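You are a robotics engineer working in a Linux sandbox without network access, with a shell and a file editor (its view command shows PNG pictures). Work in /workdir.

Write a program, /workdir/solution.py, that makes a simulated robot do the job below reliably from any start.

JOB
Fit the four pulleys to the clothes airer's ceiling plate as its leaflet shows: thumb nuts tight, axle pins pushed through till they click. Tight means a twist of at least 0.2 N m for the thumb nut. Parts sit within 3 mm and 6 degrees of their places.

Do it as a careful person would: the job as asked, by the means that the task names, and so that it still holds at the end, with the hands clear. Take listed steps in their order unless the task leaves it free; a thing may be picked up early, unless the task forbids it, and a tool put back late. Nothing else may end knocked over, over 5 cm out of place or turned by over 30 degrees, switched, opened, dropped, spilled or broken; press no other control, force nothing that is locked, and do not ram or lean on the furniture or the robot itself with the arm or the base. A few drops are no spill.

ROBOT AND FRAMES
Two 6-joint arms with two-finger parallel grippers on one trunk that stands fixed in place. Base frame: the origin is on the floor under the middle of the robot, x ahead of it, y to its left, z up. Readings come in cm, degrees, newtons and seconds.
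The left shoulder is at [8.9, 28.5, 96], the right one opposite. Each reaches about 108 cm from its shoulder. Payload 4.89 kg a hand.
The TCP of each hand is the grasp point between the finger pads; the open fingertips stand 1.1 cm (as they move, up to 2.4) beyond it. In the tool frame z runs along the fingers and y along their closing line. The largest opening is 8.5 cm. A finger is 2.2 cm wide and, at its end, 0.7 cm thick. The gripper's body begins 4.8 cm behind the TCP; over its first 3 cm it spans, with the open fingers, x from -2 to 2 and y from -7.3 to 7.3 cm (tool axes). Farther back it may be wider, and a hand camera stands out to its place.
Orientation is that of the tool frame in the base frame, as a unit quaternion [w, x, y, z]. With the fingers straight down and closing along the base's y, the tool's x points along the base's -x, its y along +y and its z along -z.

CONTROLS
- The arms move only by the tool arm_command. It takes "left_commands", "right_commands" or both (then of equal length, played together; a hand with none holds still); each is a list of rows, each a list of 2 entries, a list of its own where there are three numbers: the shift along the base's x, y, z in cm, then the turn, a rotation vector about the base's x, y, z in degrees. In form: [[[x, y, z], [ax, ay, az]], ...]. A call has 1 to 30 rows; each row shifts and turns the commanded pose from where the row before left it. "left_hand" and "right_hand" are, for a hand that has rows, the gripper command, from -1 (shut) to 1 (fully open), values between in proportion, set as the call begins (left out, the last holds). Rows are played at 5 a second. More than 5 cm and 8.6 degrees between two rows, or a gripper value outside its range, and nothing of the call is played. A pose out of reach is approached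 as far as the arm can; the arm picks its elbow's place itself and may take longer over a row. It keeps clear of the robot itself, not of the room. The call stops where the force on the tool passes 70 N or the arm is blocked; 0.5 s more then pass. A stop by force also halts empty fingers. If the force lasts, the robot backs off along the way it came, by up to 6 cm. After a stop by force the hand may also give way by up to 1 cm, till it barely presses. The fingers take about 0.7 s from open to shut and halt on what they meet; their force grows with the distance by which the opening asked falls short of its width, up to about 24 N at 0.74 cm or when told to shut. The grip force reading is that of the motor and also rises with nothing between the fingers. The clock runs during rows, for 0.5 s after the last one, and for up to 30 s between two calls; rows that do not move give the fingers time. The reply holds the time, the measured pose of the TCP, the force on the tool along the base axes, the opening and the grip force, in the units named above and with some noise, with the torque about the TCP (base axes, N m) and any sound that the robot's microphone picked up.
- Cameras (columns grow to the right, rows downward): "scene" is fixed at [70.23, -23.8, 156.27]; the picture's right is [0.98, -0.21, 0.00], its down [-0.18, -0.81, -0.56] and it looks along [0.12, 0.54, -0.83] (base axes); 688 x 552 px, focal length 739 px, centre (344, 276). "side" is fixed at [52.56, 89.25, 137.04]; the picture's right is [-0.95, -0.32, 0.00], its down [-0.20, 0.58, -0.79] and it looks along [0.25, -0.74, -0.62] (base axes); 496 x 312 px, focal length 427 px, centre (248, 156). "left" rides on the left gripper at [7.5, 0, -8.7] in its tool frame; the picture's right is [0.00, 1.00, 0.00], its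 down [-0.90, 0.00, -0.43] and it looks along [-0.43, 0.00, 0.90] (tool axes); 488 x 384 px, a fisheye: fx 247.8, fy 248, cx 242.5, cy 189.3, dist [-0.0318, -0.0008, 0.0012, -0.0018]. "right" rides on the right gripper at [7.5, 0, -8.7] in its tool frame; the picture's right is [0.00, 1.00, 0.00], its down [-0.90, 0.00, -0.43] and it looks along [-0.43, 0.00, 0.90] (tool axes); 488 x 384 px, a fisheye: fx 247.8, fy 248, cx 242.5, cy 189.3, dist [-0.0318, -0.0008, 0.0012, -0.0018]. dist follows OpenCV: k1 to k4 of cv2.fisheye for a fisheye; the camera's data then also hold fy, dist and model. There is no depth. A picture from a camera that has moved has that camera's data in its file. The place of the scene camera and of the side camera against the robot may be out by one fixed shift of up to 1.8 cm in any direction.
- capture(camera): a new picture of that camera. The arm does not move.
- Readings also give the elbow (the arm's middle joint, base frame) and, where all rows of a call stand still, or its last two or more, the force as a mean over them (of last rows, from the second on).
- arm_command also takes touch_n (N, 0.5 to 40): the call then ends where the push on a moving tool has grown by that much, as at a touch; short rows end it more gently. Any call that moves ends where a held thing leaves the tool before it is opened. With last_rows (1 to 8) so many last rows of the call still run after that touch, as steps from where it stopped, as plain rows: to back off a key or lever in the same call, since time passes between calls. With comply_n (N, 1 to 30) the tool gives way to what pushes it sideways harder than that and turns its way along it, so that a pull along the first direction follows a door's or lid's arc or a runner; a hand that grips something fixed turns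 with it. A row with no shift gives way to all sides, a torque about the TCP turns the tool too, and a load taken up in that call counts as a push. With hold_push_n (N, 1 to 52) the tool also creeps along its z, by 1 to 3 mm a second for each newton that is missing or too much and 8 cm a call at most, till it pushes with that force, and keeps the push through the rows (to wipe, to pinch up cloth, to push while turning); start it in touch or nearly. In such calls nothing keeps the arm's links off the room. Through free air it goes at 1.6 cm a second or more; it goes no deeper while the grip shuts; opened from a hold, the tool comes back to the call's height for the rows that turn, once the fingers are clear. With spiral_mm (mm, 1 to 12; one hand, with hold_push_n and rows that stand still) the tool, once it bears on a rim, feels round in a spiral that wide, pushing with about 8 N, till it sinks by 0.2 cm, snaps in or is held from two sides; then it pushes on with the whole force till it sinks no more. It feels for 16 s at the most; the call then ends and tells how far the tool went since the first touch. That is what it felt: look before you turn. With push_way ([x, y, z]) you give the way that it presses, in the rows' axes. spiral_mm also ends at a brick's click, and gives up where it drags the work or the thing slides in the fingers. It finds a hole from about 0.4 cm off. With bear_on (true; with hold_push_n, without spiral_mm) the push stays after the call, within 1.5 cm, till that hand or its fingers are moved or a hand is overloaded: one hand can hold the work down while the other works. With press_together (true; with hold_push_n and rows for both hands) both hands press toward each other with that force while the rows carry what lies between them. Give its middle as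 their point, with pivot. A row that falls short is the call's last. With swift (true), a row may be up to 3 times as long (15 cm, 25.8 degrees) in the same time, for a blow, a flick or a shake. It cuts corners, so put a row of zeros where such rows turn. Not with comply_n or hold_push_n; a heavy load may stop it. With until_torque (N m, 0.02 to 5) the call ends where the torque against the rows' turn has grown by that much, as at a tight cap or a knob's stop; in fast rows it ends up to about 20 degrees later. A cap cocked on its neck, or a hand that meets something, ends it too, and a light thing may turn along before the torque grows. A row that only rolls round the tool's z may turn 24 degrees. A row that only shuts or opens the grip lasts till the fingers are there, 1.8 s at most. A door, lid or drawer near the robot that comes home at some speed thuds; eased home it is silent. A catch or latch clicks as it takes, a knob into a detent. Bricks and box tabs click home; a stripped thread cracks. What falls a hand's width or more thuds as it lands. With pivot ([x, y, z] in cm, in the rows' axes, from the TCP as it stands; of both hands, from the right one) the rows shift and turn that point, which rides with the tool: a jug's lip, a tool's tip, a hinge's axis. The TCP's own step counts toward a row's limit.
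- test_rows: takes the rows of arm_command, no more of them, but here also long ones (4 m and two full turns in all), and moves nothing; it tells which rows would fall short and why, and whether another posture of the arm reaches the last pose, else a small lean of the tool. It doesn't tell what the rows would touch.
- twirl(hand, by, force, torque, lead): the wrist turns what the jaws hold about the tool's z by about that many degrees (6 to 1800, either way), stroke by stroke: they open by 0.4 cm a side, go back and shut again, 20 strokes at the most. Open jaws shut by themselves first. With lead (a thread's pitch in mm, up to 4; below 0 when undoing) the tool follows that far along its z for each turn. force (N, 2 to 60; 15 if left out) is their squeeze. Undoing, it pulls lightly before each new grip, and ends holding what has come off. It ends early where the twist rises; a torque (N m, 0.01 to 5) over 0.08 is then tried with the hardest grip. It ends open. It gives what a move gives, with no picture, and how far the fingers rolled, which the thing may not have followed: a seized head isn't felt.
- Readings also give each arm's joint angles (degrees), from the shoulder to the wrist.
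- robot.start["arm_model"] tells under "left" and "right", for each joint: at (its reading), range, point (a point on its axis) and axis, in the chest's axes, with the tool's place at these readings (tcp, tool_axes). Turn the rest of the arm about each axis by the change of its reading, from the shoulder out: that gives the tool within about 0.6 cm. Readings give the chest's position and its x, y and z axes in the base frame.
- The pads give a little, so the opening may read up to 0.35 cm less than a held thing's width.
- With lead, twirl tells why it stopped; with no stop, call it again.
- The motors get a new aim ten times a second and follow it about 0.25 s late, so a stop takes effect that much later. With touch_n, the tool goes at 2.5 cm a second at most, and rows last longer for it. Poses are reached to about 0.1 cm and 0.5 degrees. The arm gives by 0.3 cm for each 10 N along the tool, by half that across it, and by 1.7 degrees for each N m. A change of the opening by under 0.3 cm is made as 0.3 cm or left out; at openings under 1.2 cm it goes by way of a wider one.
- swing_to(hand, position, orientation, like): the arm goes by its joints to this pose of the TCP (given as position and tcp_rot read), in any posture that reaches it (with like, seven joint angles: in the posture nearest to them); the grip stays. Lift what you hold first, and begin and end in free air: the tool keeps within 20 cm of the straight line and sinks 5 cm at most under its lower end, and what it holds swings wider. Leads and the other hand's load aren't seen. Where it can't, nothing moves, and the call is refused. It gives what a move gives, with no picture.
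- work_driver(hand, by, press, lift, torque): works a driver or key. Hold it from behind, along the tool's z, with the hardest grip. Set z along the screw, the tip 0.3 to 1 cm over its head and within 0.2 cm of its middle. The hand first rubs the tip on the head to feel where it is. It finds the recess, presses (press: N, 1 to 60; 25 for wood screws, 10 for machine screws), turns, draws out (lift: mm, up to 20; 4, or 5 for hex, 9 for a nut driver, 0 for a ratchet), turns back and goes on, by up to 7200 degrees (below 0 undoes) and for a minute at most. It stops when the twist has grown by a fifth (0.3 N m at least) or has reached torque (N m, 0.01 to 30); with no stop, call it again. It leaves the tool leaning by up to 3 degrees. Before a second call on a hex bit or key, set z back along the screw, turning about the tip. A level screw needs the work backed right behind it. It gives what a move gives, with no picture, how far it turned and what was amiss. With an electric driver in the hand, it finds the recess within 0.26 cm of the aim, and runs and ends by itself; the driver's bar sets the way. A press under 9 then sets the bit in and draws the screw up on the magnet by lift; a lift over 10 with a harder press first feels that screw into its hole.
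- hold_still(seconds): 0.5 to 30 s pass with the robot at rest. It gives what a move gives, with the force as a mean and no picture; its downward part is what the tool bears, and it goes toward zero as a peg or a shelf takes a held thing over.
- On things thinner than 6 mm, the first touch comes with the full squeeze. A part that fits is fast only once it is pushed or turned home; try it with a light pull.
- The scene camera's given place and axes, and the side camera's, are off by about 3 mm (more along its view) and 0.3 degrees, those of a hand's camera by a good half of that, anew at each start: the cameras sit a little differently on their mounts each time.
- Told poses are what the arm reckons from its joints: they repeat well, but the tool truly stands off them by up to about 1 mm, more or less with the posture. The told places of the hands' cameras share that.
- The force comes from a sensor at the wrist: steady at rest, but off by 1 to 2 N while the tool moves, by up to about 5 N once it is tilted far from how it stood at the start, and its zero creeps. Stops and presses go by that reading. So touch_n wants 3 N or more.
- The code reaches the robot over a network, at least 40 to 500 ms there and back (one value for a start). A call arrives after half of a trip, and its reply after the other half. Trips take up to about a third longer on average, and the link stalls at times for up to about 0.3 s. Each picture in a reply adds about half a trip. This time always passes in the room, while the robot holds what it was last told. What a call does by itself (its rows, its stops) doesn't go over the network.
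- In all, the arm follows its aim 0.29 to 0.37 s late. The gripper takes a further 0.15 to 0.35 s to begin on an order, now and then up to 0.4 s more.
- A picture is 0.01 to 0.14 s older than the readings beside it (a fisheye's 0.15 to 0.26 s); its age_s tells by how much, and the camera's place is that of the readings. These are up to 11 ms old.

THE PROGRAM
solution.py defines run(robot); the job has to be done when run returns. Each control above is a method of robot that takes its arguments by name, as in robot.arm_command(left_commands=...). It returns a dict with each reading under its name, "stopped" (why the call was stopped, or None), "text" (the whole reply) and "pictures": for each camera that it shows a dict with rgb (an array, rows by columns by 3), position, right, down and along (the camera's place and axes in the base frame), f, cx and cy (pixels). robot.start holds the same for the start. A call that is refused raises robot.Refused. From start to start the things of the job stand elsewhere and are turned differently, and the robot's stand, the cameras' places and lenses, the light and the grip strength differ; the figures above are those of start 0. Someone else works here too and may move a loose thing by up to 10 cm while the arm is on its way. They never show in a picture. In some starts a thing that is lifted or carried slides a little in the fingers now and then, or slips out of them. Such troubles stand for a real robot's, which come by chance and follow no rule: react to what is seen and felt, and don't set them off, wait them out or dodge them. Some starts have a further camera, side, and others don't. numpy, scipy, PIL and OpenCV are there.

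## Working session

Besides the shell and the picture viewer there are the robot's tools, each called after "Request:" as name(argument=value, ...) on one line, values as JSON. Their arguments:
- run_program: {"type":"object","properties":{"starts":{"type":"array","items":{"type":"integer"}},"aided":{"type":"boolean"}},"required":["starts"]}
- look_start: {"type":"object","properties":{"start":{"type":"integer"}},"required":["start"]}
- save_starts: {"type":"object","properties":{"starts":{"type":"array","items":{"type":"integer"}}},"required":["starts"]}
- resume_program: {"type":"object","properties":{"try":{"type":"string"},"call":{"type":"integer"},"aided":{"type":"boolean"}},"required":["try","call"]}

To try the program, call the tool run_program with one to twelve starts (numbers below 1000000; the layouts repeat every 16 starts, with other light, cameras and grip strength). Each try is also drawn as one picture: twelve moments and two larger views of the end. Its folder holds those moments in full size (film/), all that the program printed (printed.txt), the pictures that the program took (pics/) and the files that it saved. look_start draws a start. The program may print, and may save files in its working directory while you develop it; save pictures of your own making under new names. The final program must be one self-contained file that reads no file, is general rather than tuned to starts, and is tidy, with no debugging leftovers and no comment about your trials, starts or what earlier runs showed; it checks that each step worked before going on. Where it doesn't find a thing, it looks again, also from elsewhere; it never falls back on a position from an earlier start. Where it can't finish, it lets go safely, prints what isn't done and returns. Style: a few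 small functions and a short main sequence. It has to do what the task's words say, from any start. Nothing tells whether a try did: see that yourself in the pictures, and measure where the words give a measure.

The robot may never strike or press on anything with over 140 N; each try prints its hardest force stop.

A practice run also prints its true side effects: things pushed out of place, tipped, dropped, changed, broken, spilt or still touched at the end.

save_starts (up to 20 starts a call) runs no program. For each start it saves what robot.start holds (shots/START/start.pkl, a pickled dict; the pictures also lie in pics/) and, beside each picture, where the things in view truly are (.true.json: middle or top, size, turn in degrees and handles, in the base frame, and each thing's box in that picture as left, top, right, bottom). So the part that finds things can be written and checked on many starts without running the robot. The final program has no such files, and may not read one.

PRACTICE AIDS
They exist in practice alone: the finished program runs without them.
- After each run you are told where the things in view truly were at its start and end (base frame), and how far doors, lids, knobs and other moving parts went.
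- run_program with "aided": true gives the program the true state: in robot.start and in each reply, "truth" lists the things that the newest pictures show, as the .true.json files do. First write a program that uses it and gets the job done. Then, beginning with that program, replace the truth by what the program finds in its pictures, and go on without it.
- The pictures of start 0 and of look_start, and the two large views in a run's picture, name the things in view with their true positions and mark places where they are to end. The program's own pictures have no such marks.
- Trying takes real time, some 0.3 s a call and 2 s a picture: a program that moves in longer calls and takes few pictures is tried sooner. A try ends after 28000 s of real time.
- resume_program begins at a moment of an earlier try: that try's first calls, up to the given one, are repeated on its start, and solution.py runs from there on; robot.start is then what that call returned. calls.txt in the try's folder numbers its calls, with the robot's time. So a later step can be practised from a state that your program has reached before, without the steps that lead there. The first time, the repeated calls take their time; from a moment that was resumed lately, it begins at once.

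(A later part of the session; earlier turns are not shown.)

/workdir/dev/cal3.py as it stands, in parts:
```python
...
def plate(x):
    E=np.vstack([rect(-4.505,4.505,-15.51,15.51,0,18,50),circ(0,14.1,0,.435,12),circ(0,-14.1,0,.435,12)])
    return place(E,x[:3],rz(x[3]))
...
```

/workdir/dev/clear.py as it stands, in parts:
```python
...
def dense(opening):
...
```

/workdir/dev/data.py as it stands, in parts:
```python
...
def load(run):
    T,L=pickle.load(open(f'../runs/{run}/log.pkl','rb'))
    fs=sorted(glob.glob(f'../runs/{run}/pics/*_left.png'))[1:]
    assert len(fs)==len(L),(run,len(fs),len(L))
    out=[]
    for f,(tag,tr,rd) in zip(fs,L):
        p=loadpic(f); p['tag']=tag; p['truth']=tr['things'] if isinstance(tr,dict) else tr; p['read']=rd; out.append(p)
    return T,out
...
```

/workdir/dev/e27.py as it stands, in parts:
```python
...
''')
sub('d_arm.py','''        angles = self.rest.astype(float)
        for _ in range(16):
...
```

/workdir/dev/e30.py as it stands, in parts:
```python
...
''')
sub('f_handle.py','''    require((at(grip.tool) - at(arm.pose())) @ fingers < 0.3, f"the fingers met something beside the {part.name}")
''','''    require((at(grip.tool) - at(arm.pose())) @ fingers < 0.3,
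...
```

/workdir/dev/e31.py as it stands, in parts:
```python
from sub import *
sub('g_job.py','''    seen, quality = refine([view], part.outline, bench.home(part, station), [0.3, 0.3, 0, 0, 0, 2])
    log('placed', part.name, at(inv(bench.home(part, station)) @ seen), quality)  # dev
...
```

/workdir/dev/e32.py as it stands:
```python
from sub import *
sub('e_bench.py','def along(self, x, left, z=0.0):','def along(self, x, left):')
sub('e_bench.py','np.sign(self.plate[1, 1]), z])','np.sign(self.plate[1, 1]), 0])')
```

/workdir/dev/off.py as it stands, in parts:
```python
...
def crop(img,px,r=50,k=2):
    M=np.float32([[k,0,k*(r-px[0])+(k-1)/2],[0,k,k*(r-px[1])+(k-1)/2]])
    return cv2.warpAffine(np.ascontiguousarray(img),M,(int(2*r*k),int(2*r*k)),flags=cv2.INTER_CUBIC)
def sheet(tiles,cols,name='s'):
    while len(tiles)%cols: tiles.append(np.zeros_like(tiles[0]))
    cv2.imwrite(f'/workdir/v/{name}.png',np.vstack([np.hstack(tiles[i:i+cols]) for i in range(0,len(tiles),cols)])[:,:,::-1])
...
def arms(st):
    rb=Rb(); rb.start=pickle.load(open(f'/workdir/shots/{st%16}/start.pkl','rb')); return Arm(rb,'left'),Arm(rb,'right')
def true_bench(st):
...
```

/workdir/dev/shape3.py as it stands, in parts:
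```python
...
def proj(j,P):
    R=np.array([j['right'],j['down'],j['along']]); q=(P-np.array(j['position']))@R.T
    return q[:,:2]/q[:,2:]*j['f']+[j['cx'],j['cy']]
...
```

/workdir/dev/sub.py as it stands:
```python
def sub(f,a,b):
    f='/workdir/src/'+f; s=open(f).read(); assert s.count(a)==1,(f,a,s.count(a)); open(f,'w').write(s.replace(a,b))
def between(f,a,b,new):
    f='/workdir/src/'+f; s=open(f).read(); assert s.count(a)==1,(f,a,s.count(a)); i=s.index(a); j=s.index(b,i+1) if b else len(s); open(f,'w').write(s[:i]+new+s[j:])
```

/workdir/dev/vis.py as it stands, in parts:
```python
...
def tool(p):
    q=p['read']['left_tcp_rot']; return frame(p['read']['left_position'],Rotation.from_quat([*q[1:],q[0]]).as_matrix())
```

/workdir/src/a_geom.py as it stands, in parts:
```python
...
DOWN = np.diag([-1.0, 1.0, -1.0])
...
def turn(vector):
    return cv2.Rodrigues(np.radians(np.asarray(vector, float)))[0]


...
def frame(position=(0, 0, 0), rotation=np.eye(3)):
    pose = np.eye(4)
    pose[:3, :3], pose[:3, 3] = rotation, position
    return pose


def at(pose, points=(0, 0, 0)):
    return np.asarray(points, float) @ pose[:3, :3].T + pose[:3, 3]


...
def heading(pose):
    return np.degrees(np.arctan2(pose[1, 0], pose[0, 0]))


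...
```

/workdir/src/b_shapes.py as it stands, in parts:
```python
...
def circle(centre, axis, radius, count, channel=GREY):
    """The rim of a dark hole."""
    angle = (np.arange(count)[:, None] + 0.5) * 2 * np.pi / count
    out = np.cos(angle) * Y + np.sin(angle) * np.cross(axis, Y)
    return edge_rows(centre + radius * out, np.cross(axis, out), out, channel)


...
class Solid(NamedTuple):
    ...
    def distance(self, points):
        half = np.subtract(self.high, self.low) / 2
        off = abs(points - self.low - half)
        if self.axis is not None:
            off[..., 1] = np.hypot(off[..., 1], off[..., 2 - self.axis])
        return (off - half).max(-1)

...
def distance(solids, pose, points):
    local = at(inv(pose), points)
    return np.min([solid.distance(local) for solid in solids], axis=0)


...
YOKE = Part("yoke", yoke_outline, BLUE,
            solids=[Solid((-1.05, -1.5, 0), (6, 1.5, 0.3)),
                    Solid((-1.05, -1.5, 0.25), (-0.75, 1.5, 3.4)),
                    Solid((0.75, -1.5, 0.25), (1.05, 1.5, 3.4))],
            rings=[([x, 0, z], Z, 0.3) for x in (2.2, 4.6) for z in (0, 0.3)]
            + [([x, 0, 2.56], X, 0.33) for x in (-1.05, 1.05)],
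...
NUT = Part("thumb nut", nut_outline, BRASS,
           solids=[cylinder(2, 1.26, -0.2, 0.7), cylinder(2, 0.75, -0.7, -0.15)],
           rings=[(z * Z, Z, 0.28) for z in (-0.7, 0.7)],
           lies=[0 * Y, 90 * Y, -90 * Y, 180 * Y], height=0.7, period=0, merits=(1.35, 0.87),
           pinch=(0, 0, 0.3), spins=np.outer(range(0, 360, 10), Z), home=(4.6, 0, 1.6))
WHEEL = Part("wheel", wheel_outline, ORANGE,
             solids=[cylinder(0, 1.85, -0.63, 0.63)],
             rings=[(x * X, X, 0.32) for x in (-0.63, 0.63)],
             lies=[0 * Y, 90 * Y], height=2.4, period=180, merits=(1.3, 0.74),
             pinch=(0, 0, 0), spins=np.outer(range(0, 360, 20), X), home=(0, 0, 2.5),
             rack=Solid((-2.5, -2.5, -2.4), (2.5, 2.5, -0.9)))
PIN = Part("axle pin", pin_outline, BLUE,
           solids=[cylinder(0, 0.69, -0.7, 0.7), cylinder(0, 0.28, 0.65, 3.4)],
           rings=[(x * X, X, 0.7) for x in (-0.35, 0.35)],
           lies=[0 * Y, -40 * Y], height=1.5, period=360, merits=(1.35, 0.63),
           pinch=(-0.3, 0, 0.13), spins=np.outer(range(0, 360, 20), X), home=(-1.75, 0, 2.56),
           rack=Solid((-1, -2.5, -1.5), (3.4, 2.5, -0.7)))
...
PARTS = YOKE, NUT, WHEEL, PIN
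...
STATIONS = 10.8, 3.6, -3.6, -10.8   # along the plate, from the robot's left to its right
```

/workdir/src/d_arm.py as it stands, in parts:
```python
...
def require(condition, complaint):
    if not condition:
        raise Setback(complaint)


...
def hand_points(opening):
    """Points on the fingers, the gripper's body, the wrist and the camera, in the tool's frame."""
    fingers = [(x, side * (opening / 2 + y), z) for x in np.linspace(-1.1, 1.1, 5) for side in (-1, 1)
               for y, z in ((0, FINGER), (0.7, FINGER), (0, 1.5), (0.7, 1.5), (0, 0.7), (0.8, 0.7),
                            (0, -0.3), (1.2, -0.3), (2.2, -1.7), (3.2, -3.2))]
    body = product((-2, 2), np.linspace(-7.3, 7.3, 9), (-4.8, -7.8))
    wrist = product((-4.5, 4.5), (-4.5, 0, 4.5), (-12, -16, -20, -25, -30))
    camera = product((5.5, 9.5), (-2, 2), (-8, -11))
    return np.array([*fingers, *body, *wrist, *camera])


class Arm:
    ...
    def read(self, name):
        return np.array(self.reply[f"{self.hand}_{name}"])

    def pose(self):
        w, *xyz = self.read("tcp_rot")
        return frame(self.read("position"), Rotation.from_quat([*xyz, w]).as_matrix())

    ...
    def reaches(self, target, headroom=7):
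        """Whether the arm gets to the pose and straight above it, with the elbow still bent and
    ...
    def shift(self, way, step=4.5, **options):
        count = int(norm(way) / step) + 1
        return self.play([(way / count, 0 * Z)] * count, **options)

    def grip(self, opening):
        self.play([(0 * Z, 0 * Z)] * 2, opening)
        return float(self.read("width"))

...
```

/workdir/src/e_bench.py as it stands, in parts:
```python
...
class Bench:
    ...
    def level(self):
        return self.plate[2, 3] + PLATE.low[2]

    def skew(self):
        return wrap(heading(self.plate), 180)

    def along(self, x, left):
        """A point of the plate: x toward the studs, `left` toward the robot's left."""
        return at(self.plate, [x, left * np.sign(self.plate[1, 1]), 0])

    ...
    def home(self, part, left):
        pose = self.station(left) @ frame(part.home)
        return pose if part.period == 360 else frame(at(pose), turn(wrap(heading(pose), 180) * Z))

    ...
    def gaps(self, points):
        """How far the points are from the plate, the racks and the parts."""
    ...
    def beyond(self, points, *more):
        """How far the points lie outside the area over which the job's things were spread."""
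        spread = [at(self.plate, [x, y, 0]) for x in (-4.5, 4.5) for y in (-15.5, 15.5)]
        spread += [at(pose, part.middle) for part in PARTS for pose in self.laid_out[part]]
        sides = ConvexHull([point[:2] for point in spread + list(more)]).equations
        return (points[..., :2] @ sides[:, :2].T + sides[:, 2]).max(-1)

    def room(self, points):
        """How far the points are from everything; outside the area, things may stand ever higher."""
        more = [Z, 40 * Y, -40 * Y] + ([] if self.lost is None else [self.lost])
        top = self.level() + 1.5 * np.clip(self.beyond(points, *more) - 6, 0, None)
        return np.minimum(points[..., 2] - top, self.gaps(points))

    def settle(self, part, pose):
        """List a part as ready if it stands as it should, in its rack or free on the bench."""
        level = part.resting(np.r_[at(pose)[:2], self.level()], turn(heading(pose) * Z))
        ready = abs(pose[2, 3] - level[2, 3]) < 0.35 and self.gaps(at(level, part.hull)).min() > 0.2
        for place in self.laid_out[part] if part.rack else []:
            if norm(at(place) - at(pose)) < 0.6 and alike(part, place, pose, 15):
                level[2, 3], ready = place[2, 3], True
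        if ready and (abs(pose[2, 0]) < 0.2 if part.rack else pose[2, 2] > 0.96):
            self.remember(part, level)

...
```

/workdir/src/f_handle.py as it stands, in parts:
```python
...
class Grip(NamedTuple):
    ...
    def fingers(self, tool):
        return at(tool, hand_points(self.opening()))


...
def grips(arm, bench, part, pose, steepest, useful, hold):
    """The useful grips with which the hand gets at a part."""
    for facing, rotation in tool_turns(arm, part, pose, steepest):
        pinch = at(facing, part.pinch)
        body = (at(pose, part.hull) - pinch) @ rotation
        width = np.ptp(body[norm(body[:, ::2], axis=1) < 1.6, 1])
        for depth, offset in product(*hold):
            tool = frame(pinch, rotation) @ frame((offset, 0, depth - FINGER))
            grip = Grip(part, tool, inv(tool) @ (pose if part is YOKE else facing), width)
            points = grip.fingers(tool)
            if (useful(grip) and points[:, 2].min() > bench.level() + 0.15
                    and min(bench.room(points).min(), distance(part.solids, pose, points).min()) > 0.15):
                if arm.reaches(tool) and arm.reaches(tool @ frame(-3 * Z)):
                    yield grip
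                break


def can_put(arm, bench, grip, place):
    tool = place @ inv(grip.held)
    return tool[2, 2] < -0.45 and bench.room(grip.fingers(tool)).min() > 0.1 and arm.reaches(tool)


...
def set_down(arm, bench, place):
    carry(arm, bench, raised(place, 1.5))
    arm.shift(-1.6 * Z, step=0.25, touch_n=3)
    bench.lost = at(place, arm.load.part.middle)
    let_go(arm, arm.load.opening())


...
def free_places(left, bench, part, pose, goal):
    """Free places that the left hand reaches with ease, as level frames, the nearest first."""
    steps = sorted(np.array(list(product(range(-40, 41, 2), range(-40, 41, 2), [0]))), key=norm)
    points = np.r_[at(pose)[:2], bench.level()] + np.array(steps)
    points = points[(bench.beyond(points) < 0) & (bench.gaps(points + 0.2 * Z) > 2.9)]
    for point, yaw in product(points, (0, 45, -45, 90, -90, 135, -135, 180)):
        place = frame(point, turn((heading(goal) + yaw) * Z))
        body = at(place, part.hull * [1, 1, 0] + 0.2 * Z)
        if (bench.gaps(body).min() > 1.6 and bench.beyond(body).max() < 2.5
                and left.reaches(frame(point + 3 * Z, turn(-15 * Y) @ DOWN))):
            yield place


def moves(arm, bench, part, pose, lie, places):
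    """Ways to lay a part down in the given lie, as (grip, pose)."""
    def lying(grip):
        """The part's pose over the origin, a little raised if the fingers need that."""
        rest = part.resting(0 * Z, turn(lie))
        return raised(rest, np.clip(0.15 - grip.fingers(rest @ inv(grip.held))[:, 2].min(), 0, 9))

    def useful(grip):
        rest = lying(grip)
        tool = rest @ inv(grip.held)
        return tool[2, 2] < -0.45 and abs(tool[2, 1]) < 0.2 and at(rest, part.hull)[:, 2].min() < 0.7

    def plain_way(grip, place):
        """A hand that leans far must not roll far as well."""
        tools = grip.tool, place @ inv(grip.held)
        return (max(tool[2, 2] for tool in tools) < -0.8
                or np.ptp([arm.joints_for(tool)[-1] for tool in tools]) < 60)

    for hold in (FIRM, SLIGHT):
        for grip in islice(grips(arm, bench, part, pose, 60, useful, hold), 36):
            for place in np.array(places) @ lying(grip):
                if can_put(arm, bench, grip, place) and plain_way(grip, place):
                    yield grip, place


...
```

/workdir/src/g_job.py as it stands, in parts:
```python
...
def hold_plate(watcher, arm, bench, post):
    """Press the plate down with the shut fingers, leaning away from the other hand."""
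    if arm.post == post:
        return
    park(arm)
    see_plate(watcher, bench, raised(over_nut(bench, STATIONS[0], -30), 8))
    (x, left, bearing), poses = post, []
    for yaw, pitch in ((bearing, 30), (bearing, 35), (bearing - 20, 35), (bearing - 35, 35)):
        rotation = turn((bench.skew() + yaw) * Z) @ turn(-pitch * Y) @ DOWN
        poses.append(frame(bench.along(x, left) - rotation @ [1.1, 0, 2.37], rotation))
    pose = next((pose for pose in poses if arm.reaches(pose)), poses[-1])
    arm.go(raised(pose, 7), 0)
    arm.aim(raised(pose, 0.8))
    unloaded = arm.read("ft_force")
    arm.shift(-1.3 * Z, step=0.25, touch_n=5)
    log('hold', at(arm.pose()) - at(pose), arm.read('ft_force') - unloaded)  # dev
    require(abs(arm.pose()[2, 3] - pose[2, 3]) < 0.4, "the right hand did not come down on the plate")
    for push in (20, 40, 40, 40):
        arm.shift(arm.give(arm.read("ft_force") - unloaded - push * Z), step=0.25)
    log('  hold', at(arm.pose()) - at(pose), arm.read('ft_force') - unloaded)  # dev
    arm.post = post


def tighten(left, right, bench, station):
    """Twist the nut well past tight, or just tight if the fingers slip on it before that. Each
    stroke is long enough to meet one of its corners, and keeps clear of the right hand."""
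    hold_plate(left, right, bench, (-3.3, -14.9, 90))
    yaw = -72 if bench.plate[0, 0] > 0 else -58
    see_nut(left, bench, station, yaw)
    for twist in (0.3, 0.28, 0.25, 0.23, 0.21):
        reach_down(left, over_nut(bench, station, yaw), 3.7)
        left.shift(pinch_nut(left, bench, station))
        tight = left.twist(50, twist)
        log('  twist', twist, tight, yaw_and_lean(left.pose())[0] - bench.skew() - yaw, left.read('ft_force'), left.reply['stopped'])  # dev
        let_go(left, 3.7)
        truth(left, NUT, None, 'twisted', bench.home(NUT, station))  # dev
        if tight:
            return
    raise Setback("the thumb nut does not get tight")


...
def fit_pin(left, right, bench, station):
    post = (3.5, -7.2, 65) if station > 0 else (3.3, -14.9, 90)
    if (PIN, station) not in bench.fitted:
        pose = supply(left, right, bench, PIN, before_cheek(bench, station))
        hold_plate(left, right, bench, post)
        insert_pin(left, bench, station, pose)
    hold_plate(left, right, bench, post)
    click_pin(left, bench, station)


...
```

```bash
cd /workdir/dev; cat off.py; cat > posts3.py <<'E'
from off import *
from clear import dense
import json,glob
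H=dense(0)
names=set()
for st in range(16):
    T={}
    for f in glob.glob(f'/workdir/shots/{st}/pics/*.true.json'):
        d=json.load(open(f)); 
        for t in (d['things'] if isinstance(d,dict) else d): T[(t['name'],tuple(t['centre']))]=t
    names|={k[0] for k in T}
    b=true_bench(st); b.loose[YOKE]=[]; b.loose[NUT]=[]
    side=np.sign(b.plate[0,0]); out=[]
    for yaw,pitch in ((90,30),(90,35),(90-20*side,35)):
        rot=turn((b.skew()+yaw)*Z)@turn(-pitch*Y)@DOWN
        P=at(frame(b.along(-3.3,-14.9)-rot@[1.1,0,2.37],rot),H[H[:,2]<-4])
        out.append((round(b.gaps(P).min(),1),round(P[:,2].min()-b.level(),1),round(float(b.room(P).min()),1)))
    w=np.mean([at(p) for p in b.loose[WHEEL]],0)-at(b.plate); q=np.mean([at(p) for p in b.loose[PIN]],0)-at(b.plate)
    print(st,side,out,'wheels',w[:2].round(),'pins',q[:2].round())
print(names)
E
python posts3.py
```

```text
"""offline helpers: the program's functions + recorded runs"""
import glob,json,pickle,time,sys,re,os
for f in sorted(glob.glob('/workdir/src/[a-g]_*.py')): exec(compile(open(f).read(),f,'exec'))
np.set_printoptions(suppress=True,linewidth=200,precision=2)
LG=[]
def log(*a): LG.append(a)
def truth(*a,**k): pass
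def picture(run,n,cam='left'):
    p=json.load(open(f'/workdir/runs/{run}/pics/{n:03d}_{cam}.json')); p['rgb']=cv2.imread(f'/workdir/runs/{run}/pics/{n:03d}_{cam}.png')[:,:,::-1]; return p
def pic_numbers(run): return sorted(int(os.path.basename(f).split('_')[0]) for f in glob.glob(f'/workdir/runs/{run}/pics/*_left.png'))
def calib(run):
    l=[l for l in open(f'/workdir/runs/{run}/log.txt') if 'calibrated' in l][0].split('calibrated')[1]
    v=[float(x) for x in re.findall(r'-?\d+\.\d*',l)]
    return frame(v[:3],turn(v[3]*Z)),np.array(v[5:11])
def layout(st):
    T={}
    for f in glob.glob(f'/workdir/shots/{st%16}/pics/*.true.json'):
        t=json.load(open(f)); t=t['things'] if isinstance(t,dict) else t
        for x in t: T[tuple(x['centre'])]=x
    return list(T.values())
def tpose(t):
    c=np.array(t['centre']); n=t['name']
    if 'plate' in n: return frame([c[0],c[1],72.4],turn((t['yaw']+90)*Z))
    R=turn((t['yaw']+90)*Z)
    if 'yoke' in n: return frame(c-1.7*Z-2.475*R[:,0],R)
    if 'nut' in n: return frame(c)
    if 'wheel' in n: return frame(c,R)
    if 'pin' in n: return frame(c-1.37*R[:,0],R)
def crop(img,px,r=50,k=2):
    M=np.float32([[k,0,k*(r-px[0])+(k-1)/2],[0,k,k*(r-px[1])+(k-1)/2]])
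    return cv2.warpAffine(np.ascontiguousarray(img),M,(int(2*r*k),int(2*r*k)),flags=cv2.INTER_CUBIC)
def sheet(tiles,cols,name='s'):
    while len(tiles)%cols: tiles.append(np.zeros_like(tiles[0]))
    cv2.imwrite(f'/workdir/v/{name}.png',np.vstack([np.hstack(tiles[i:i+cols]) for i in range(0,len(tiles),cols)])[:,:,::-1])
class Rb: pass
def arms(st):
    rb=Rb(); rb.start=pickle.load(open(f'/workdir/shots/{st%16}/start.pkl','rb')); return Arm(rb,'left'),Arm(rb,'right')
def true_bench(st):
    T=layout(st); b=Bench(); b.plate=tpose([t for t in T if 'plate' in t['name']][0])
    if st%16==5: b.plate=spun(b.plate,180*Z) if b.plate[0,0]>0 else b.plate
    elif b.plate[0,0]<0: b.plate=spun(b.plate,180*Z)
    for part in PARTS:
        b.loose[part]=[tpose(t) for t in T if part.name in t['name']]
        if part is PIN:
            p=min(b.loose[part],key=lambda p:p[1,3]); b.loose[part].append(frame(-5*p[:3,1]*np.sign(p[1,1]))@p)
        b.laid_out[part]=list(b.loose[part])
    return b
0 1.0 [(np.float64(3.0), np.float64(4.7), 3.0), (np.float64(3.0), np.float64(3.7), 3.0), (np.float64(3.0), np.float64(3.7), 3.0)] wheels [-1. 21.] pins [-14.   3.]
1 1.0 [(np.float64(3.0), np.float64(4.7), 3.0), (np.float64(3.0), np.float64(3.7), 3.0), (np.float64(3.0), np.float64(3.7), 3.0)] wheels [-7. 29.] pins [-11.  11.]
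2 1.0 [(np.float64(3.0), np.float64(4.7), 3.0), (np.float64(3.0), np.float64(3.7), 3.0), (np.float64(3.0), np.float64(3.7), 3.0)] wheels [-4. 21.] pins [-16.  -1.]
3 1.0 [(np.float64(3.0), np.float64(4.7), 3.0), (np.float64(3.0), np.float64(3.7), 3.0), (np.float64(3.0), np.float64(3.7), 3.0)] wheels [ 5. 21.] pins [-12.   2.]
4 1.0 [(np.float64(3.0), np.float64(4.7), 3.0), (np.float64(3.0), np.float64(3.7), 2.7), (np.float64(3.0), np.float64(3.7), 3.0)] wheels [-4. 22.] pins [-14.   8.]
5 -1.0 [(np.float64(3.0), np.float64(4.7), 3.0), (np.float64(3.0), np.float64(3.7), 3.0), (np.float64(3.0), np.float64(3.7), 3.0)] wheels [-1. 29.] pins [-13.  13.]
6 1.0 [(np.float64(3.0), np.float64(4.7), 3.0), (np.float64(3.0), np.float64(3.7), 3.0), (np.float64(3.0), np.float64(3.7), 3.0)] wheels [-4. 23.] pins [-16. -12.]
7 1.0 [(np.float64(3.0), np.float64(4.7), 3.0), (np.float64(3.0), np.float64(3.7), 3.0), (np.float64(3.0), np.float64(3.7), 3.0)] wheels [-7. 20.] pins [-13.   6.]
8 1.0 [(np.float64(3.0), np.float64(4.7), 3.0), (np.float64(3.0), np.float64(3.7), 3.0), (np.float64(3.0), np.float64(3.7), 3.0)] wheels [-0. 22.] pins [-17.  -9.]
9 1.0 [(np.float64(3.0), np.float64(4.7), 3.0), (np.float64(3.0), np.float64(3.7), 3.0), (np.float64(3.0), np.float64(3.7), 3.0)] wheels [ 1. 22.] pins [-15.   3.]
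10 1.0 [(np.float64(3.0), np.float64(4.7), 3.0), (np.float64(3.0), np.float64(3.7), 3.0), (np.float64(3.0), np.float64(3.7), 3.0)] wheels [-5. 21.] pins [-12.  -1.]
11 1.0 [(np.float64(3.0), np.float64(4.7), 3.0), (np.float64(3.0), np.float64(3.7), 3.0), (np.float64(3.0), np.float64(3.7), 3.0)] wheels [-7. 23.] pins [-14.  -2.]
12 1.0 [(np.float64(3.0), np.float64(4.7), 3.0), (np.float64(3.0), np.float64(3.7), 3.0), (np.float64(3.0), np.float64(3.7), 3.0)] wheels [-2. 23.] pins [-13.   6.]
13 1.0 [(np.float64(3.0), np.float64(4.7), 3.0), (np.float64(3.0), np.float64(3.7), 3.0), (np.float64(3.0), np.float64(3.7), 3.0)] wheels [-7. 23.] pins [-15.   2.]
14 1.0 [(np.float64(3.0), np.float64(4.7), 3.0), (np.float64(3.0), np.float64(3.7), 3.0), (np.float64(3.0), np.float64(3.7), 3.0)] wheels [-3. 22.] pins [-19.  -2.]
15 1.0 [(np.float64(3.0), np.float64(4.7), 3.0), (np.float64(3.0), np.float64(3.7), 3.0), (np.float64(3.0), np.float64(3.7), 3.0)] wheels [-1. 24.] pins [-11.   7.]
{'pulley yoke', 'axle pin', 'thumb nut', 'ceiling plate', 'pulley wheel'}
```

View /workdir/shots/5/scene.png

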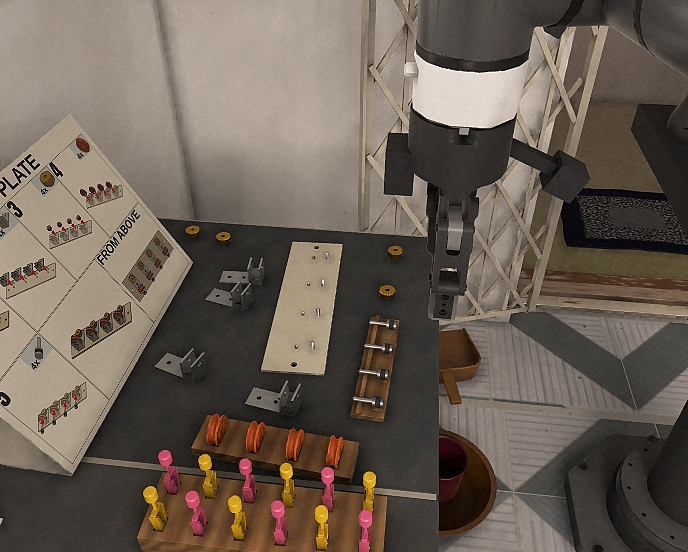

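```bash
cd /workdir/dev; cat > posts4.py <<'E'
from off import *
from clear import dense
H=dense(0); tiles=[]
for st in range(16):
    b=true_bench(st); side=np.sign(b.plate[0,0])
    rot=turn((b.skew()+90-20*side)*Z)@turn(-35*Y)@DOWN
    P=at(frame(b.along(-3.3,-14.9)-rot@[1.1,0,2.37],rot),H); P=P[P[:,2]<b.level()+7]; P[:,2]=b.level()
    p=json.load(open(f'/workdir/shots/{st}/pics/000_scene.json')); im=cv2.imread(f'/workdir/shots/{st}/pics/000_scene.png')[:,:,::-1].copy()
    def px(P):
        d=P-p['position']; z=d@p['along']; return np.c_[p['cx']+p['f']*(d@p['right'])/z,p['cy']+p['f']*(d@p['down'])/z]
    for u in px(P[::25]): cv2.circle(im,(int(u[0]),int(u[1])),1,(0,255,0),-1)
    t=crop(im,px(P.mean(0)[None])[0],130,1.1); cv2.putText(t,str(st),(5,18),0,0.6,(255,255,0),2); tiles.append(t)
sheet(tiles,4,'posts')
E
python posts4.py
```

```text
(no output)
```

View /workdir/v/posts.png

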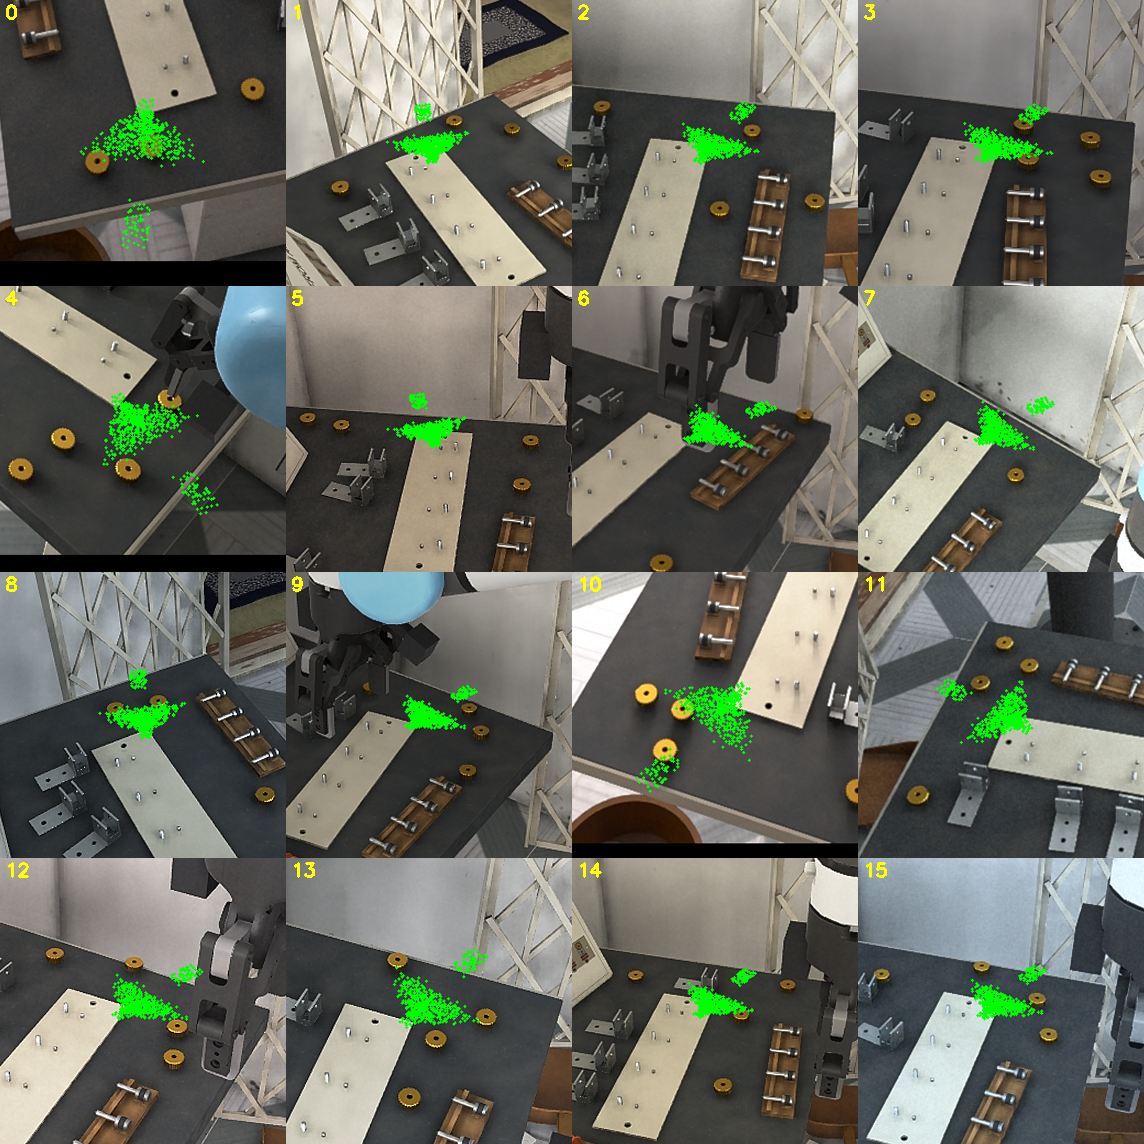

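```bash
cd /workdir/dev; cat > ed1.py <<'E'
from sub import *
sub('d_arm.py','''    """Points on the fingers, the gripper's body, the wrist and the camera, in the tool's frame."""''',
'''    """Points on the fingers, the gripper's body, the wrist, the camera and the block opposite it,
    in the tool's frame."""''')
sub('d_arm.py','''    camera = product((5.5, 9.5), (-2, 2), (-8, -11))
    return np.array([*fingers, *body, *wrist, *camera])''','''    camera_and_block = product((9.5, 7.5, 5.5, -3.5, -5.5), (-2, 0, 2), (-8, -10, -12))
    return np.array([*fingers, *body, *wrist, *camera_and_block])''')
sub('e_bench.py','''    def settle(self, part, pose):''','''    def clears(self, grip, tool):
        """Whether the hand keeps off everything; behind the fingers it is given a wider berth."""
        points = grip.fingers(tool)
        behind = points[(points - at(tool)) @ tool[:3, 2] < -4]
        return self.room(points).min() > 0.1 and self.gaps(behind).min() > 1.1

    def settle(self, part, pose):''')
sub('f_handle.py','''            if (useful(grip) and points[:, 2].min() > bench.level() + 0.15
                    and min(bench.room(points).min(), distance(part.solids, pose, points).min()) > 0.15):''',
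'''            if (useful(grip) and points[:, 2].min() > bench.level() + 0.15
                    and distance(part.solids, pose, points).min() > 0.15 and bench.clears(grip, tool, 0.15)):''')
sub('e_bench.py','''    def clears(self, grip, tool):''','''    def clears(self, grip, tool, margin):''')
sub('e_bench.py','''self.room(points).min() > 0.1 and self.gaps''','''self.room(points).min() > margin and self.gaps''')
sub('f_handle.py','''bench.room(grip.fingers(tool)).min() > 0.1 and arm.reaches(tool)''','''bench.clears(grip, tool, 0.1) and arm.reaches(tool)''')
sub('f_handle.py','''    arm.shift(-1.6 * Z, step=0.25, touch_n=3)
    bench.lost''','''    arm.shift(-1.6 * Z, step=0.25, touch_n=3)
    require((arm.pose() @ arm.load.held - place)[2, 3] < 0.9, "the part did not come down")
    bench.lost''')
sub('g_job.py','''    (x, left, bearing), poses = post, []
    for yaw, pitch in ((bearing, 30), (bearing, 35),''','''    (x, left, bearing, lean), poses = post, []
    for yaw, pitch in ((bearing, lean), (bearing, 35),''')
sub('g_job.py','''    hold_plate(left, right, bench, (-3.3, -14.9, 90))
    yaw = -72 if bench.plate[0, 0] > 0 else -58
''','''    yaw, bearing = (-72, 70) if bench.plate[0, 0] > 0 else (-58, 110)
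    hold_plate(left, right, bench, (-3.3, -14.9, bearing, 35))
''')
sub('g_job.py','''post = (3.5, -7.2, 65) if station > 0 else (3.3, -14.9, 90)''','''post = (3.5, -7.2, 65, 30) if station > 0 else (3.3, -14.9, 90, 30)''')
E
python ed1.py; cat u4.py; cat u2.py; tail -30 u4_all.txt
```

```text
# righting plans for parts in all lies, at random places
from off import *
from multiprocessing import Pool
def one(a):
    st,k,li,seed=a; rng=np.random.default_rng(seed)
    L,R=arms(st); b=true_bench(st); part=PARTS[k]
    for p in PARTS[:k]:
        b.loose[p]=[]; b.fitted|={(p,s) for s in STATIONS}
    src=b.loose[part].pop(rng.integers(4)); station=STATIONS[rng.integers(4)]
    goal=before_cheek(b,station) if part is PIN else b.home(part,station)
    for _ in range(500):
        t=rng.uniform(); pt=at(src)*t+at(goal)*(1-t)+rng.normal(size=3)*5; pt[2]=72
        pose=part.resting(0*Z,turn(rng.uniform(0,360)*Z)@turn(part.lies[li])); pose[:3,3]+=pt
        if b.gaps(at(pose,part.hull)).min()>0.3: break
    out=[at(pose)[:2].round()]; t0=time.time(); b.lost=at(pose,part.middle)
    for n in range(5):
        b.settle(part,pose)
        if b.lost is None and plan_grip(L,b,part,b.loose[part][-1],goal): return (part.name,li,n,st,out,time.time()-t0)
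        if b.lost is None: pose=b.loose[part].pop()
        m=choose(L,R,b,part,pose,goal)
        if not m: return (part.name,li,-1,st,out,time.time()-t0)
        pose=m[1].copy(); pose[2,3]-=at(pose,part.hull)[:,2].min()-72; b.lost=at(pose,part.middle); out.append((at(pose)[:2].round().tolist(),pose[2,:3].round(1).tolist(),yaw_and_lean(m[1]@inv(m[0].held))[1][:2].round().tolist()))
    return (part.name,li,9,st,out,time.time()-t0)
def choose(L,R,b,part,pose,goal):
    places=list(islice(free_places(L,b,part,pose,goal),200))
    for arm in (L,R):
        m=plan_move(arm,b,part,pose,places)
        if m: return m
if len(sys.argv)>3: exec(open(sys.argv[3]).read())
if __name__=='__main__':
    N=int(sys.argv[2]); ks=[int(c) for c in sys.argv[1]]
    jobs=[(s%16,k,li,s*100+li) for k in ks for li in (eval(os.environ["LI"]) if "LI" in os.environ else range(1,len(PARTS[k].lies))) for s in range(N)]
    res={}
    with Pool(os.cpu_count()) as P:
        for r in P.imap(one,jobs):
            res.setdefault(r[:2],[]).append((r[2],round(r[5])))
            if r[2] in (-1,9) or "V" in os.environ: print(r[:4],*r[4][:3],flush=True)
    for k,v in res.items(): print(k,[x[0] for x in v],'max s',max(x[1] for x in v))
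from off import *
for st in range(int(sys.argv[1]),16,2):
    L,R=arms(st); b=true_bench(st); out=[]; t00=time.time()
    for part in PARTS:
        for station in STATIONS:
            goal=before_cheek(b,station) if part is PIN else b.home(part,station); t0=time.time()
            poses=sorted(b.loose[part],key=lambda p:norm(at(p)-at(goal)))
            for pose in poses:
                g=plan_grip(L,b,part,pose,goal)
                if g: break
            if g:
                y,l=yaw_and_lean(g.tool); y2,_=yaw_and_lean(goal@inv(g.held)); o=at(g.held,part.pinch)
                s='%d/%d>%d'%(y,round(norm(l)),y2)+('' if abs(o[0])<.01 else 'o')+('' if abs(o[2]-1.7)<.01 else 's')+('x' if g.width<2.2 and part is YOKE else '')
            else:
                pose=poses[0]; places=list(islice(free_places(L,b,part,pose,goal),200))
                for arm in (L,R):
                    m=plan_move(arm,b,part,pose,places)
                    if m: break
                s='MOVE(%s %s %s)'%(at(pose)[:2].round(),arm.hand,m and (round(norm(yaw_and_lean(m[0].tool)[1])),at(m[1]).round(1)))
            if time.time()-t0>2: s+='[%.0fs]'%(time.time()-t0)
            out.append(s); b.forget(part,pose); b.lost=None; b.fitted.add((part,station))
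        out.append('|')
    print(st,' '.join(out),round(time.time()-t00),flush=True)
('yoke', 4, -1, 2) [101.  18.]
('yoke', 5, -1, 1) [100.  26.]
('yoke', 1) [2, 1, 1] max s 3
('yoke', 2) [1, 1, 1] max s 1
('yoke', 3) [2, 2, 2] max s 3
('yoke', 4) [3, 2, -1] max s 6
('yoke', 5) [1, -1, 3] max s 7
('thumb nut', 1) [2, 1, 1] max s 194
('thumb nut', 2) [2, 1, 2] max s 9
('thumb nut', 3) [2, 2, 2] max s 89
('wheel', 1) [1, 1, 1] max s 23
('axle pin', 1) [1, 1, 1] max s 2
```

```bash
cd /workdir/dev; nproc; sed -i "s#glob.glob('/workdir/src/\[a-g\]_\*.py')#glob.glob(os.environ.get('SRC','/workdir/src')+'/[a-g]_*.py')#" off.py; head -3 off.py
export OMP_NUM_THREADS=1
(SRC=/workdir/src_old25 python u2.py 0 > o0.txt; SRC=/workdir/src_old25 python u2.py 1 > o1.txt) & (python u2.py 0 > n0.txt; python u2.py 1 > n1.txt) ; wait
for k in 0 1; do diff <(sed 's/ [0-9]*$//' o$k.txt) <(sed 's/ [0-9]*$//' n$k.txt); done; cat n0.txt | cut -c1-260
```

```text
2
"""offline helpers: the program's functions + recorded runs"""
import glob,json,pickle,time,sys,re,os
for f in sorted(glob.glob(os.environ.get('SRC','/workdir/src')+'/[a-g]_*.py')): exec(compile(open(f).read(),f,'exec'))
1,2c1,2
< 0 23/0>3 -6/0>4 -20/5>3 -29/0>3 | -19/0>4 -30/0>4 -30/0>4 -19/25>4o[4s] | -2/0>4 -2/0>4 -2/0>4 -2/0>4 | 2/0>4 2/0>4 2/0>4 2/0>4 |
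< 2 -9/0>1 13/0>1 4/5>0 9/15>0 | -19/0>1 -30/0>0 -30/0>0 -30/25>0o[4s] | 7/0>0 7/0>0 7/0>0 7/0>0 | 0/0>1 0/0>1 0/0>1 0/0>1 |
---
> 0 23/0>3 -6/0>4 -20/5>3 -29/0>3 | -19/0>4 -30/0>4 -30/0>4 -19/25>4o[5s] | -2/0>4 -2/0>4 -2/0>4 -2/0>4 | 2/0>4 2/0>4 2/0>4 2/0>4 |
> 2 -9/0>1 13/0>1 4/5>0 9/15>0 | -19/0>1 -30/0>0 -30/0>0 -30/25>0o[5s] | 7/0>0 7/0>0 7/0>0 7/0>0 | 0/0>1 0/0>1 0/0>1 0/0>1 |
3c3
< 5 170/0>1 -14/0>-178 3/5>-178 -18/0>-178 | -30/0>1 -40/0>1 -30/30>1o[5s] MOVE([105.  -4.] right (45, array([94.6,  2.1, 72.7])))[34s] | -5/0>1 -5/0>1 -5/0>1 -5/0>1 | 177/0>1 MOVE([68. 22.] left (0, array([73.5, 16. , 72.7]))) -3/0>-178 -3/0>-178 |
---
> 5 170/0>1 -14/0>-178 3/5>-178 -18/0>-178 | -30/0>1 -40/0>1 -30/30>1o[6s] MOVE([105.  -4.] right (45, array([92.6,  0.1, 72.7])))[39s] | -5/0>1 -5/0>1 -5/0>1 -5/0>1 | 177/0>1 MOVE([68. 22.] left (0, array([73.5, 16. , 72.7]))) -3/0>-178 -3/0>-178 |
0 23/0>3 -6/0>4 -20/5>3 -29/0>3 | -19/0>4 -30/0>4 -30/0>4 -19/25>4o[5s] | -2/0>4 -2/0>4 -2/0>4 -2/0>4 | 2/0>4 2/0>4 2/0>4 2/0>4 | 5
2 -9/0>1 13/0>1 4/5>0 9/15>0 | -19/0>1 -30/0>0 -30/0>0 -30/25>0o[5s] | 7/0>0 7/0>0 7/0>0 7/0>0 | 0/0>1 0/0>1 0/0>1 0/0>1 | 6
4 5/0>4 1/0>4 20/5>4 9/0>3 | -30/0>4 -30/0>4 -40/0>3 -30/0>4 | -6/0>4 -6/0>4 -6/0>4 -6/0>4 | -14/0>4 -14/0>4 -14/0>4 -14/0>4 | 1
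6 13/0>-3 -4/0>-3 0/0>-4 -6/0>-4 | 0/0>-4 -30/0>-4 -19/0>-3 -30/0>-4 | -2/0>-4 -2/0>-4 -2/0>-4 -2/0>-4 | -7/0>-4 -7/0>-4 -7/0>-4 -7/0>-4 | 0
8 35/0>0 17/0>1 9/0>0 4/0>0 | -19/0>1 -19/0>1 -30/0>0 -30/0>0 | 1/0>0 1/0>0 1/0>0 1/0>0 | 1/0>0 1/0>0 1/0>0 1/0>0 | 0
10 20/0>-1 -29/0>-1 7/0>-1 4/0>-1 | -40/0>-1 -30/0>-1 -40/0>-1 -40/0>-1 | 4/0>-1 4/0>-1 4/0>-1 4/0>-1 | 12/0>0 12/0>0 12/0>0 12/0>0 | 0
12 6/0>3 13/0>3 20/0>2 -2/0>3 | -30/0>3 -30/0>3 -30/0>3 -30/0>3 | 11/0>3 11/0>3 11/0>3 11/0>3 | 1/0>3 1/0>3 1/0>3 1/0>3 | 0
14 0/0>0 1/0>0 0/0>0 -1/0>0 | -10/0>0 -30/0>0 -19/0>0 -40/0>0 | -6/0>0 -6/0>0 -6/0>0 -6/0>0 | 5/0>0 5/0>0 5/0>0 5/0>0 | 0
```

```bash
cd /workdir/dev; export OMP_NUM_THREADS=1; (timeout 3000 python u4.py 0123 10 > u4_new.txt; SRC=/workdir/src_old25 timeout 3000 python u4.py 0123 10 > u4_old.txt); cat u4_new.txt; echo; cat u4_old.txt
```

```text
('yoke', 1, -1, 7) [85. 46.]
('yoke', 2, -1, 3) [80.  3.]

('yoke', 1, 9, 3) [102.  30.] ([94.0, 28.0], [0.0, 1.0, 0.0], [-0.0, -20.0]) ([94.0, 28.0], [0.0, 1.0, 0.0], [-5.0, 0.0])
('yoke', 1, -1, 7) [85. 46.]
('yoke', 2, -1, 3) [80.  3.]multiprocessing.pool.RemoteTraceback: 
"""
Traceback (most recent call last):
  File "/workdir/dev/u4.py", line 20, in one
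    m=choose(L,R,b,part,pose,goal)
  File "/workdir/dev/u4.py", line 27, in choose
    m=plan_move(arm,b,part,pose,places)
  File "/workdir/src/f_handle.py", line 220, in plan_move
    if (move := righting(pose)) or bench.lost is None:
                ~~~~~~~~^^^^^^
  File "/workdir/src/f_handle.py", line 218, in righting
    return next(moves(arm, bench, part, pose, part.lies[0], places), None)
  File "/workdir/src/f_handle.py", line 210, in moves
    for place in np.array(places) @ lying(grip):
                 ~~~~~~~~~~~~~~~~~^~~~~~~~~~~~~
ValueError: matmul: Input operand 1 has a mismatch in its core dimension 0, with gufunc signature (n?,k),(k,m?)->(n?,m?) (size 4 is different from 0)
"""

The above exception was the direct cause of the following exception:

Traceback (most recent call last):
  File "/workdir/dev/u4.py", line 35, in <module>
    for r in P.imap(one,jobs):
             ~~~~~~^^^^^^^^^^
ValueError: matmul: Input operand 1 has a mismatch in its core dimension 0, with gufunc signature (n?,k),(k,m?)->(n?,m?) (size 4 is different from 0)
multiprocessing.pool.RemoteTraceback: 
"""
Traceback (most recent call last):
  File "/workdir/dev/u4.py", line 20, in one
    m=choose(L,R,b,part,pose,goal)
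  File "/workdir/dev/u4.py", line 27, in choose
    m=plan_move(arm,b,part,pose,places)
  File "/workdir/src_old25/f_handle.py", line 219, in plan_move
    if (move := righting(pose)) or bench.lost is None:
                ~~~~~~~~^^^^^^
  File "/workdir/src_old25/f_handle.py", line 217, in righting
    return next(moves(arm, bench, part, pose, part.lies[0], places), None)
  File "/workdir/src_old25/f_handle.py", line 209, in moves
    for place in np.array(places) @ lying(grip):
                 ~~~~~~~~~~~~~~~~~^~~~~~~~~~~~~
ValueError: matmul: Input operand 1 has a mismatch in its core dimension 0, with gufunc signature (n?,k),(k,m?)->(n?,m?) (size 4 is different from 0)
"""

The above exception was the direct cause of the following exception:

Traceback (most recent call last):
  File "/workdir/dev/u4.py", line 35, in <module>
    for r in P.imap(one,jobs):
             ~~~~~~^^^^^^^^^^
ValueError: matmul: Input operand 1 has a mismatch in its core dimension 0, with gufunc signature (n?,k),(k,m?)->(n?,m?) (size 4 is different from 0)
```

```bash
cd /workdir/dev; export OMP_NUM_THREADS=1; cat > fp.py <<'E'
from off import *
for st in range(16):
    L,R=arms(st); out=[]
    for k,part in enumerate(PARTS):
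      o=[]
      for i in range(4):
        b=true_bench(st)
        for p in PARTS[:k]:
            b.loose[p]=[]; b.fitted|={(p,s) for s in STATIONS}
        src=b.loose[part].pop(i); goal=b.home(part,STATIONS[0])
        o.append(len(list(islice(free_places(L,b,part,src,goal),60))))
        if k: break
      out.append(o)
    print(st,out,flush=True)
E
python fp.py
```

```text
0 [[52, 60, 60, 60], [60], [60], [60]]
1 [[60, 58, 60, 54], [60], [60], [60]]
2 [[37, 34, 43, 36], [60], [60], [60]]
3 [[15, 6, 23, 13], [60], [60], [60]]
4 [[59, 60, 45, 30], [60], [60], [60]]
5 [[60, 60, 60, 60], [60], [60], [60]]
6 [[60, 60, 60, 60], [60], [60], [60]]
7 [[0, 9, 30, 12], [60], [60], [60]]
8 [[48, 60, 60, 54], [60], [60], [60]]
9 [[60, 60, 60, 60], [60], [60], [60]]
10 [[39, 39, 36, 41], [60], [60], [60]]
11 [[60, 52, 56, 47], [60], [60], [60]]
12 [[60, 60, 60, 60], [60], [60], [60]]
13 [[15, 35, 24, 25], [60], [60], [60]]
14 [[60, 60, 60, 60], [60], [60], [60]]
15 [[60, 60, 60, 48], [60], [60], [60]]
```

```bash
cd /workdir/dev; cat > ed2.py <<'E'
from sub import *
sub('f_handle.py','''    """Free places that the left hand reaches with ease, as level frames, the nearest first."""
    steps = sorted(np.array(list(product(range(-40, 41, 2), range(-40, 41, 2), [0]))), key=norm)
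    points = np.r_[at(pose)[:2], bench.level()] + np.array(steps)
    points = points[(bench.beyond(points) < 0) & (bench.gaps(points + 0.2 * Z) > 2.9)]
    for point, yaw in product(points, (0, 45, -45, 90, -90, 135, -135, 180)):
        place = frame(point, turn((heading(goal) + yaw) * Z))
        body = at(place, part.hull * [1, 1, 0] + 0.2 * Z)
        if (bench.gaps(body).min() > 1.6 and bench.beyond(body).max() < 2.5
                and left.reaches(frame(point + 3 * Z, turn(-15 * Y) @ DOWN))):
            yield place
''','''    """Free places that the left hand reaches with ease, as level frames: the roomy ones and then
    the narrow ones, the nearest first."""
    steps = sorted(np.array(list(product(range(-40, 41, 2), range(-40, 41, 2), [0]))), key=norm)
    points = np.r_[at(pose)[:2], bench.level()] + np.array(steps)
    for margin in (1.6, 0.8):
        free = points[(bench.beyond(points) < 0) & (bench.gaps(points + 0.2 * Z) > margin + 1.3)]
        for point, yaw in product(free, (0, 45, -45, 90, -90, 135, -135, 180)):
            place = frame(point, turn((heading(goal) + yaw) * Z))
            body = at(place, part.hull * [1, 1, 0] + 0.2 * Z)
            if (bench.gaps(body).min() > margin and bench.beyond(body).max() < 2.5
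                    and left.reaches(frame(point + 3 * Z, turn(-15 * Y) @ DOWN))):
                yield place
''')
sub('f_handle.py','''                if can_put(arm, bench, grip, place) and plain_way(grip, place):''',
'''                if (can_put(arm, bench, grip, place) and plain_way(grip, place)
                        and bench.gaps(at(place, part.hull)).min() > 0.6):''')
E
python ed2.py; sed -i 's/    for arm in (L,R):\n        m=plan_move/XX/' u4.py; python - <<'E'
s=open('u4.py').read()
s=s.replace("""    for arm in (L,R):
        m=plan_move""","""    for arm in (L,R) if places else ():
        m=plan_move""")
open('u4.py','w').write(s)
E
export OMP_NUM_THREADS=1; python fp.py | sed -n '4p;8p;14p'; timeout 560 python u4.py 0 16 > u4_new0.txt; cat u4_new0.txt
```

```text
3 [[60, 47, 60, 38], [60], [60], [60]]
7 [[17, 49, 60, 51], [60], [60], [60]]
13 [[60, 60, 60, 60], [60], [60], [60]]
('yoke', 1, 9, 3) [102.  30.] ([98.0, 28.0], [0.0, 1.0, 0.0], [-0.0, -20.0]) ([72.0, 6.0], [0.0, 1.0, 0.0], [-0.0, -10.0])
('yoke', 1, -1, 7) [85. 46.]
('yoke', 2, -1, 3) [80.  3.]
('yoke', 3, 9, 3) [81. 29.] ([95.0, 21.0], [1.0, 0.0, 0.0], [0.0, -0.0]) ([73.0, 3.0], [1.0, 0.0, 0.0], [4.0, 4.0])
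('yoke', 3, -1, 13) [71. 15.]
('yoke', 3, -1, 14) [70. 26.]
('yoke', 4, -1, 2) [101.  18.]
('yoke', 4, 9, 3) [88. -3.] ([94.0, 5.0], [-0.6, 0.0, -0.8], [-30.0, 0.0]) ([94.0, 5.0], [-0.6, 0.0, -0.8], [-30.0, -0.0])
('yoke', 4, 9, 7) [90. 30.] ([90.0, 36.0], [-0.6, 0.0, -0.8], [0.0, -0.0]) ([90.0, 32.0], [-0.6, 0.0, -0.8], [0.0, -0.0])
('yoke', 4, 9, 15) [93. 13.] ([85.0, 9.0], [-0.6, 0.0, -0.8], [7.0, -7.0]) ([83.0, 5.0], [-0.6, 0.0, -0.8], [0.0, 0.0])
('yoke', 5, -1, 1) [100.  26.]
('yoke', 1) [2, 1, 1, 9, 1, 1, 2, -1, 2, 2, 2, 1, 2, 1, 1, 1] max s 11
('yoke', 2) [1, 1, 1, -1, 2, 2, 1, 2, 1, 2, 1, 2, 1, 2, 1, 2] max s 6
('yoke', 3) [3, 2, 2, 9, 2, 1, 2, 1, 1, 2, 1, 2, 2, -1, -1, 2] max s 28
('yoke', 4) [3, 2, -1, 9, 3, 2, 2, 9, 2, 3, 2, 2, 2, 3, 2, 9] max s 18
('yoke', 5) [1, -1, 2, 1, 1, 1, 1, 1, 1, 1, 1, 1, 1, 1, 1, 1] max s 6
```

```bash
cd /workdir/dev; export OMP_NUM_THREADS=1; SRC=/workdir/src_old25 timeout 400 python u4.py 0 16 > u4_old0.txt; tail -5 u4_old0.txt; timeout 170 python u4.py 23 16 > u4_new23.txt; cat u4_new23.txt
```

```text
('yoke', 1) [2, 1, 1, 9, 1, 1, 2, -1, 2, 2, 2, 1, 2, 1, 1, 1] max s 7
('yoke', 2) [1, 1, 1, -1, 2, 2, 1, -1, 1, 2, 1, 2, 1, 2, 1, 1] max s 4
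('yoke', 3) [2, 2, 2, 1, 2, 1, 2, 1, 1, 2, 1, 2, 1, -1, -1, 2] max s 3
('yoke', 4) [4, 2, -1, 9, 3, 2, 2, 3, 2, 3, 2, 2, 2, 4, 2, 3] max s 10
('yoke', 5) [1, -1, 2, 2, 1, 1, 1, -1, 1, 1, 1, 1, 1, 1, 1, 1] max s 3
('wheel', 1) [1, 1, 1, 1, 1, 1, 1, 1, 1, 2, 1, 1, 1, 1, 1, 1] max s 9
('axle pin', 1) [1, 1, 1, 1, 1, 1, 1, 1, 1, 1, 1, 1, 1, 1, 1, 1] max s 2
```

```bash
cd /workdir/dev; export OMP_NUM_THREADS=1; timeout 570 python u4.py 1 12 > u4_new1.txt; cat u4_new1.txt
```

```text
('thumb nut', 1) [2, 1, 1, 1, 1, 4, 1, 1, 1, 2, 1, 2] max s 169
('thumb nut', 2) [2, 1, 2, 1, 1, 2, 2, 1, 1, 2, 1, 1] max s 11
('thumb nut', 3) [2, 2, 2, 3, 2, 2, 2, 2, 2, 2, 2, 2] max s 32
```

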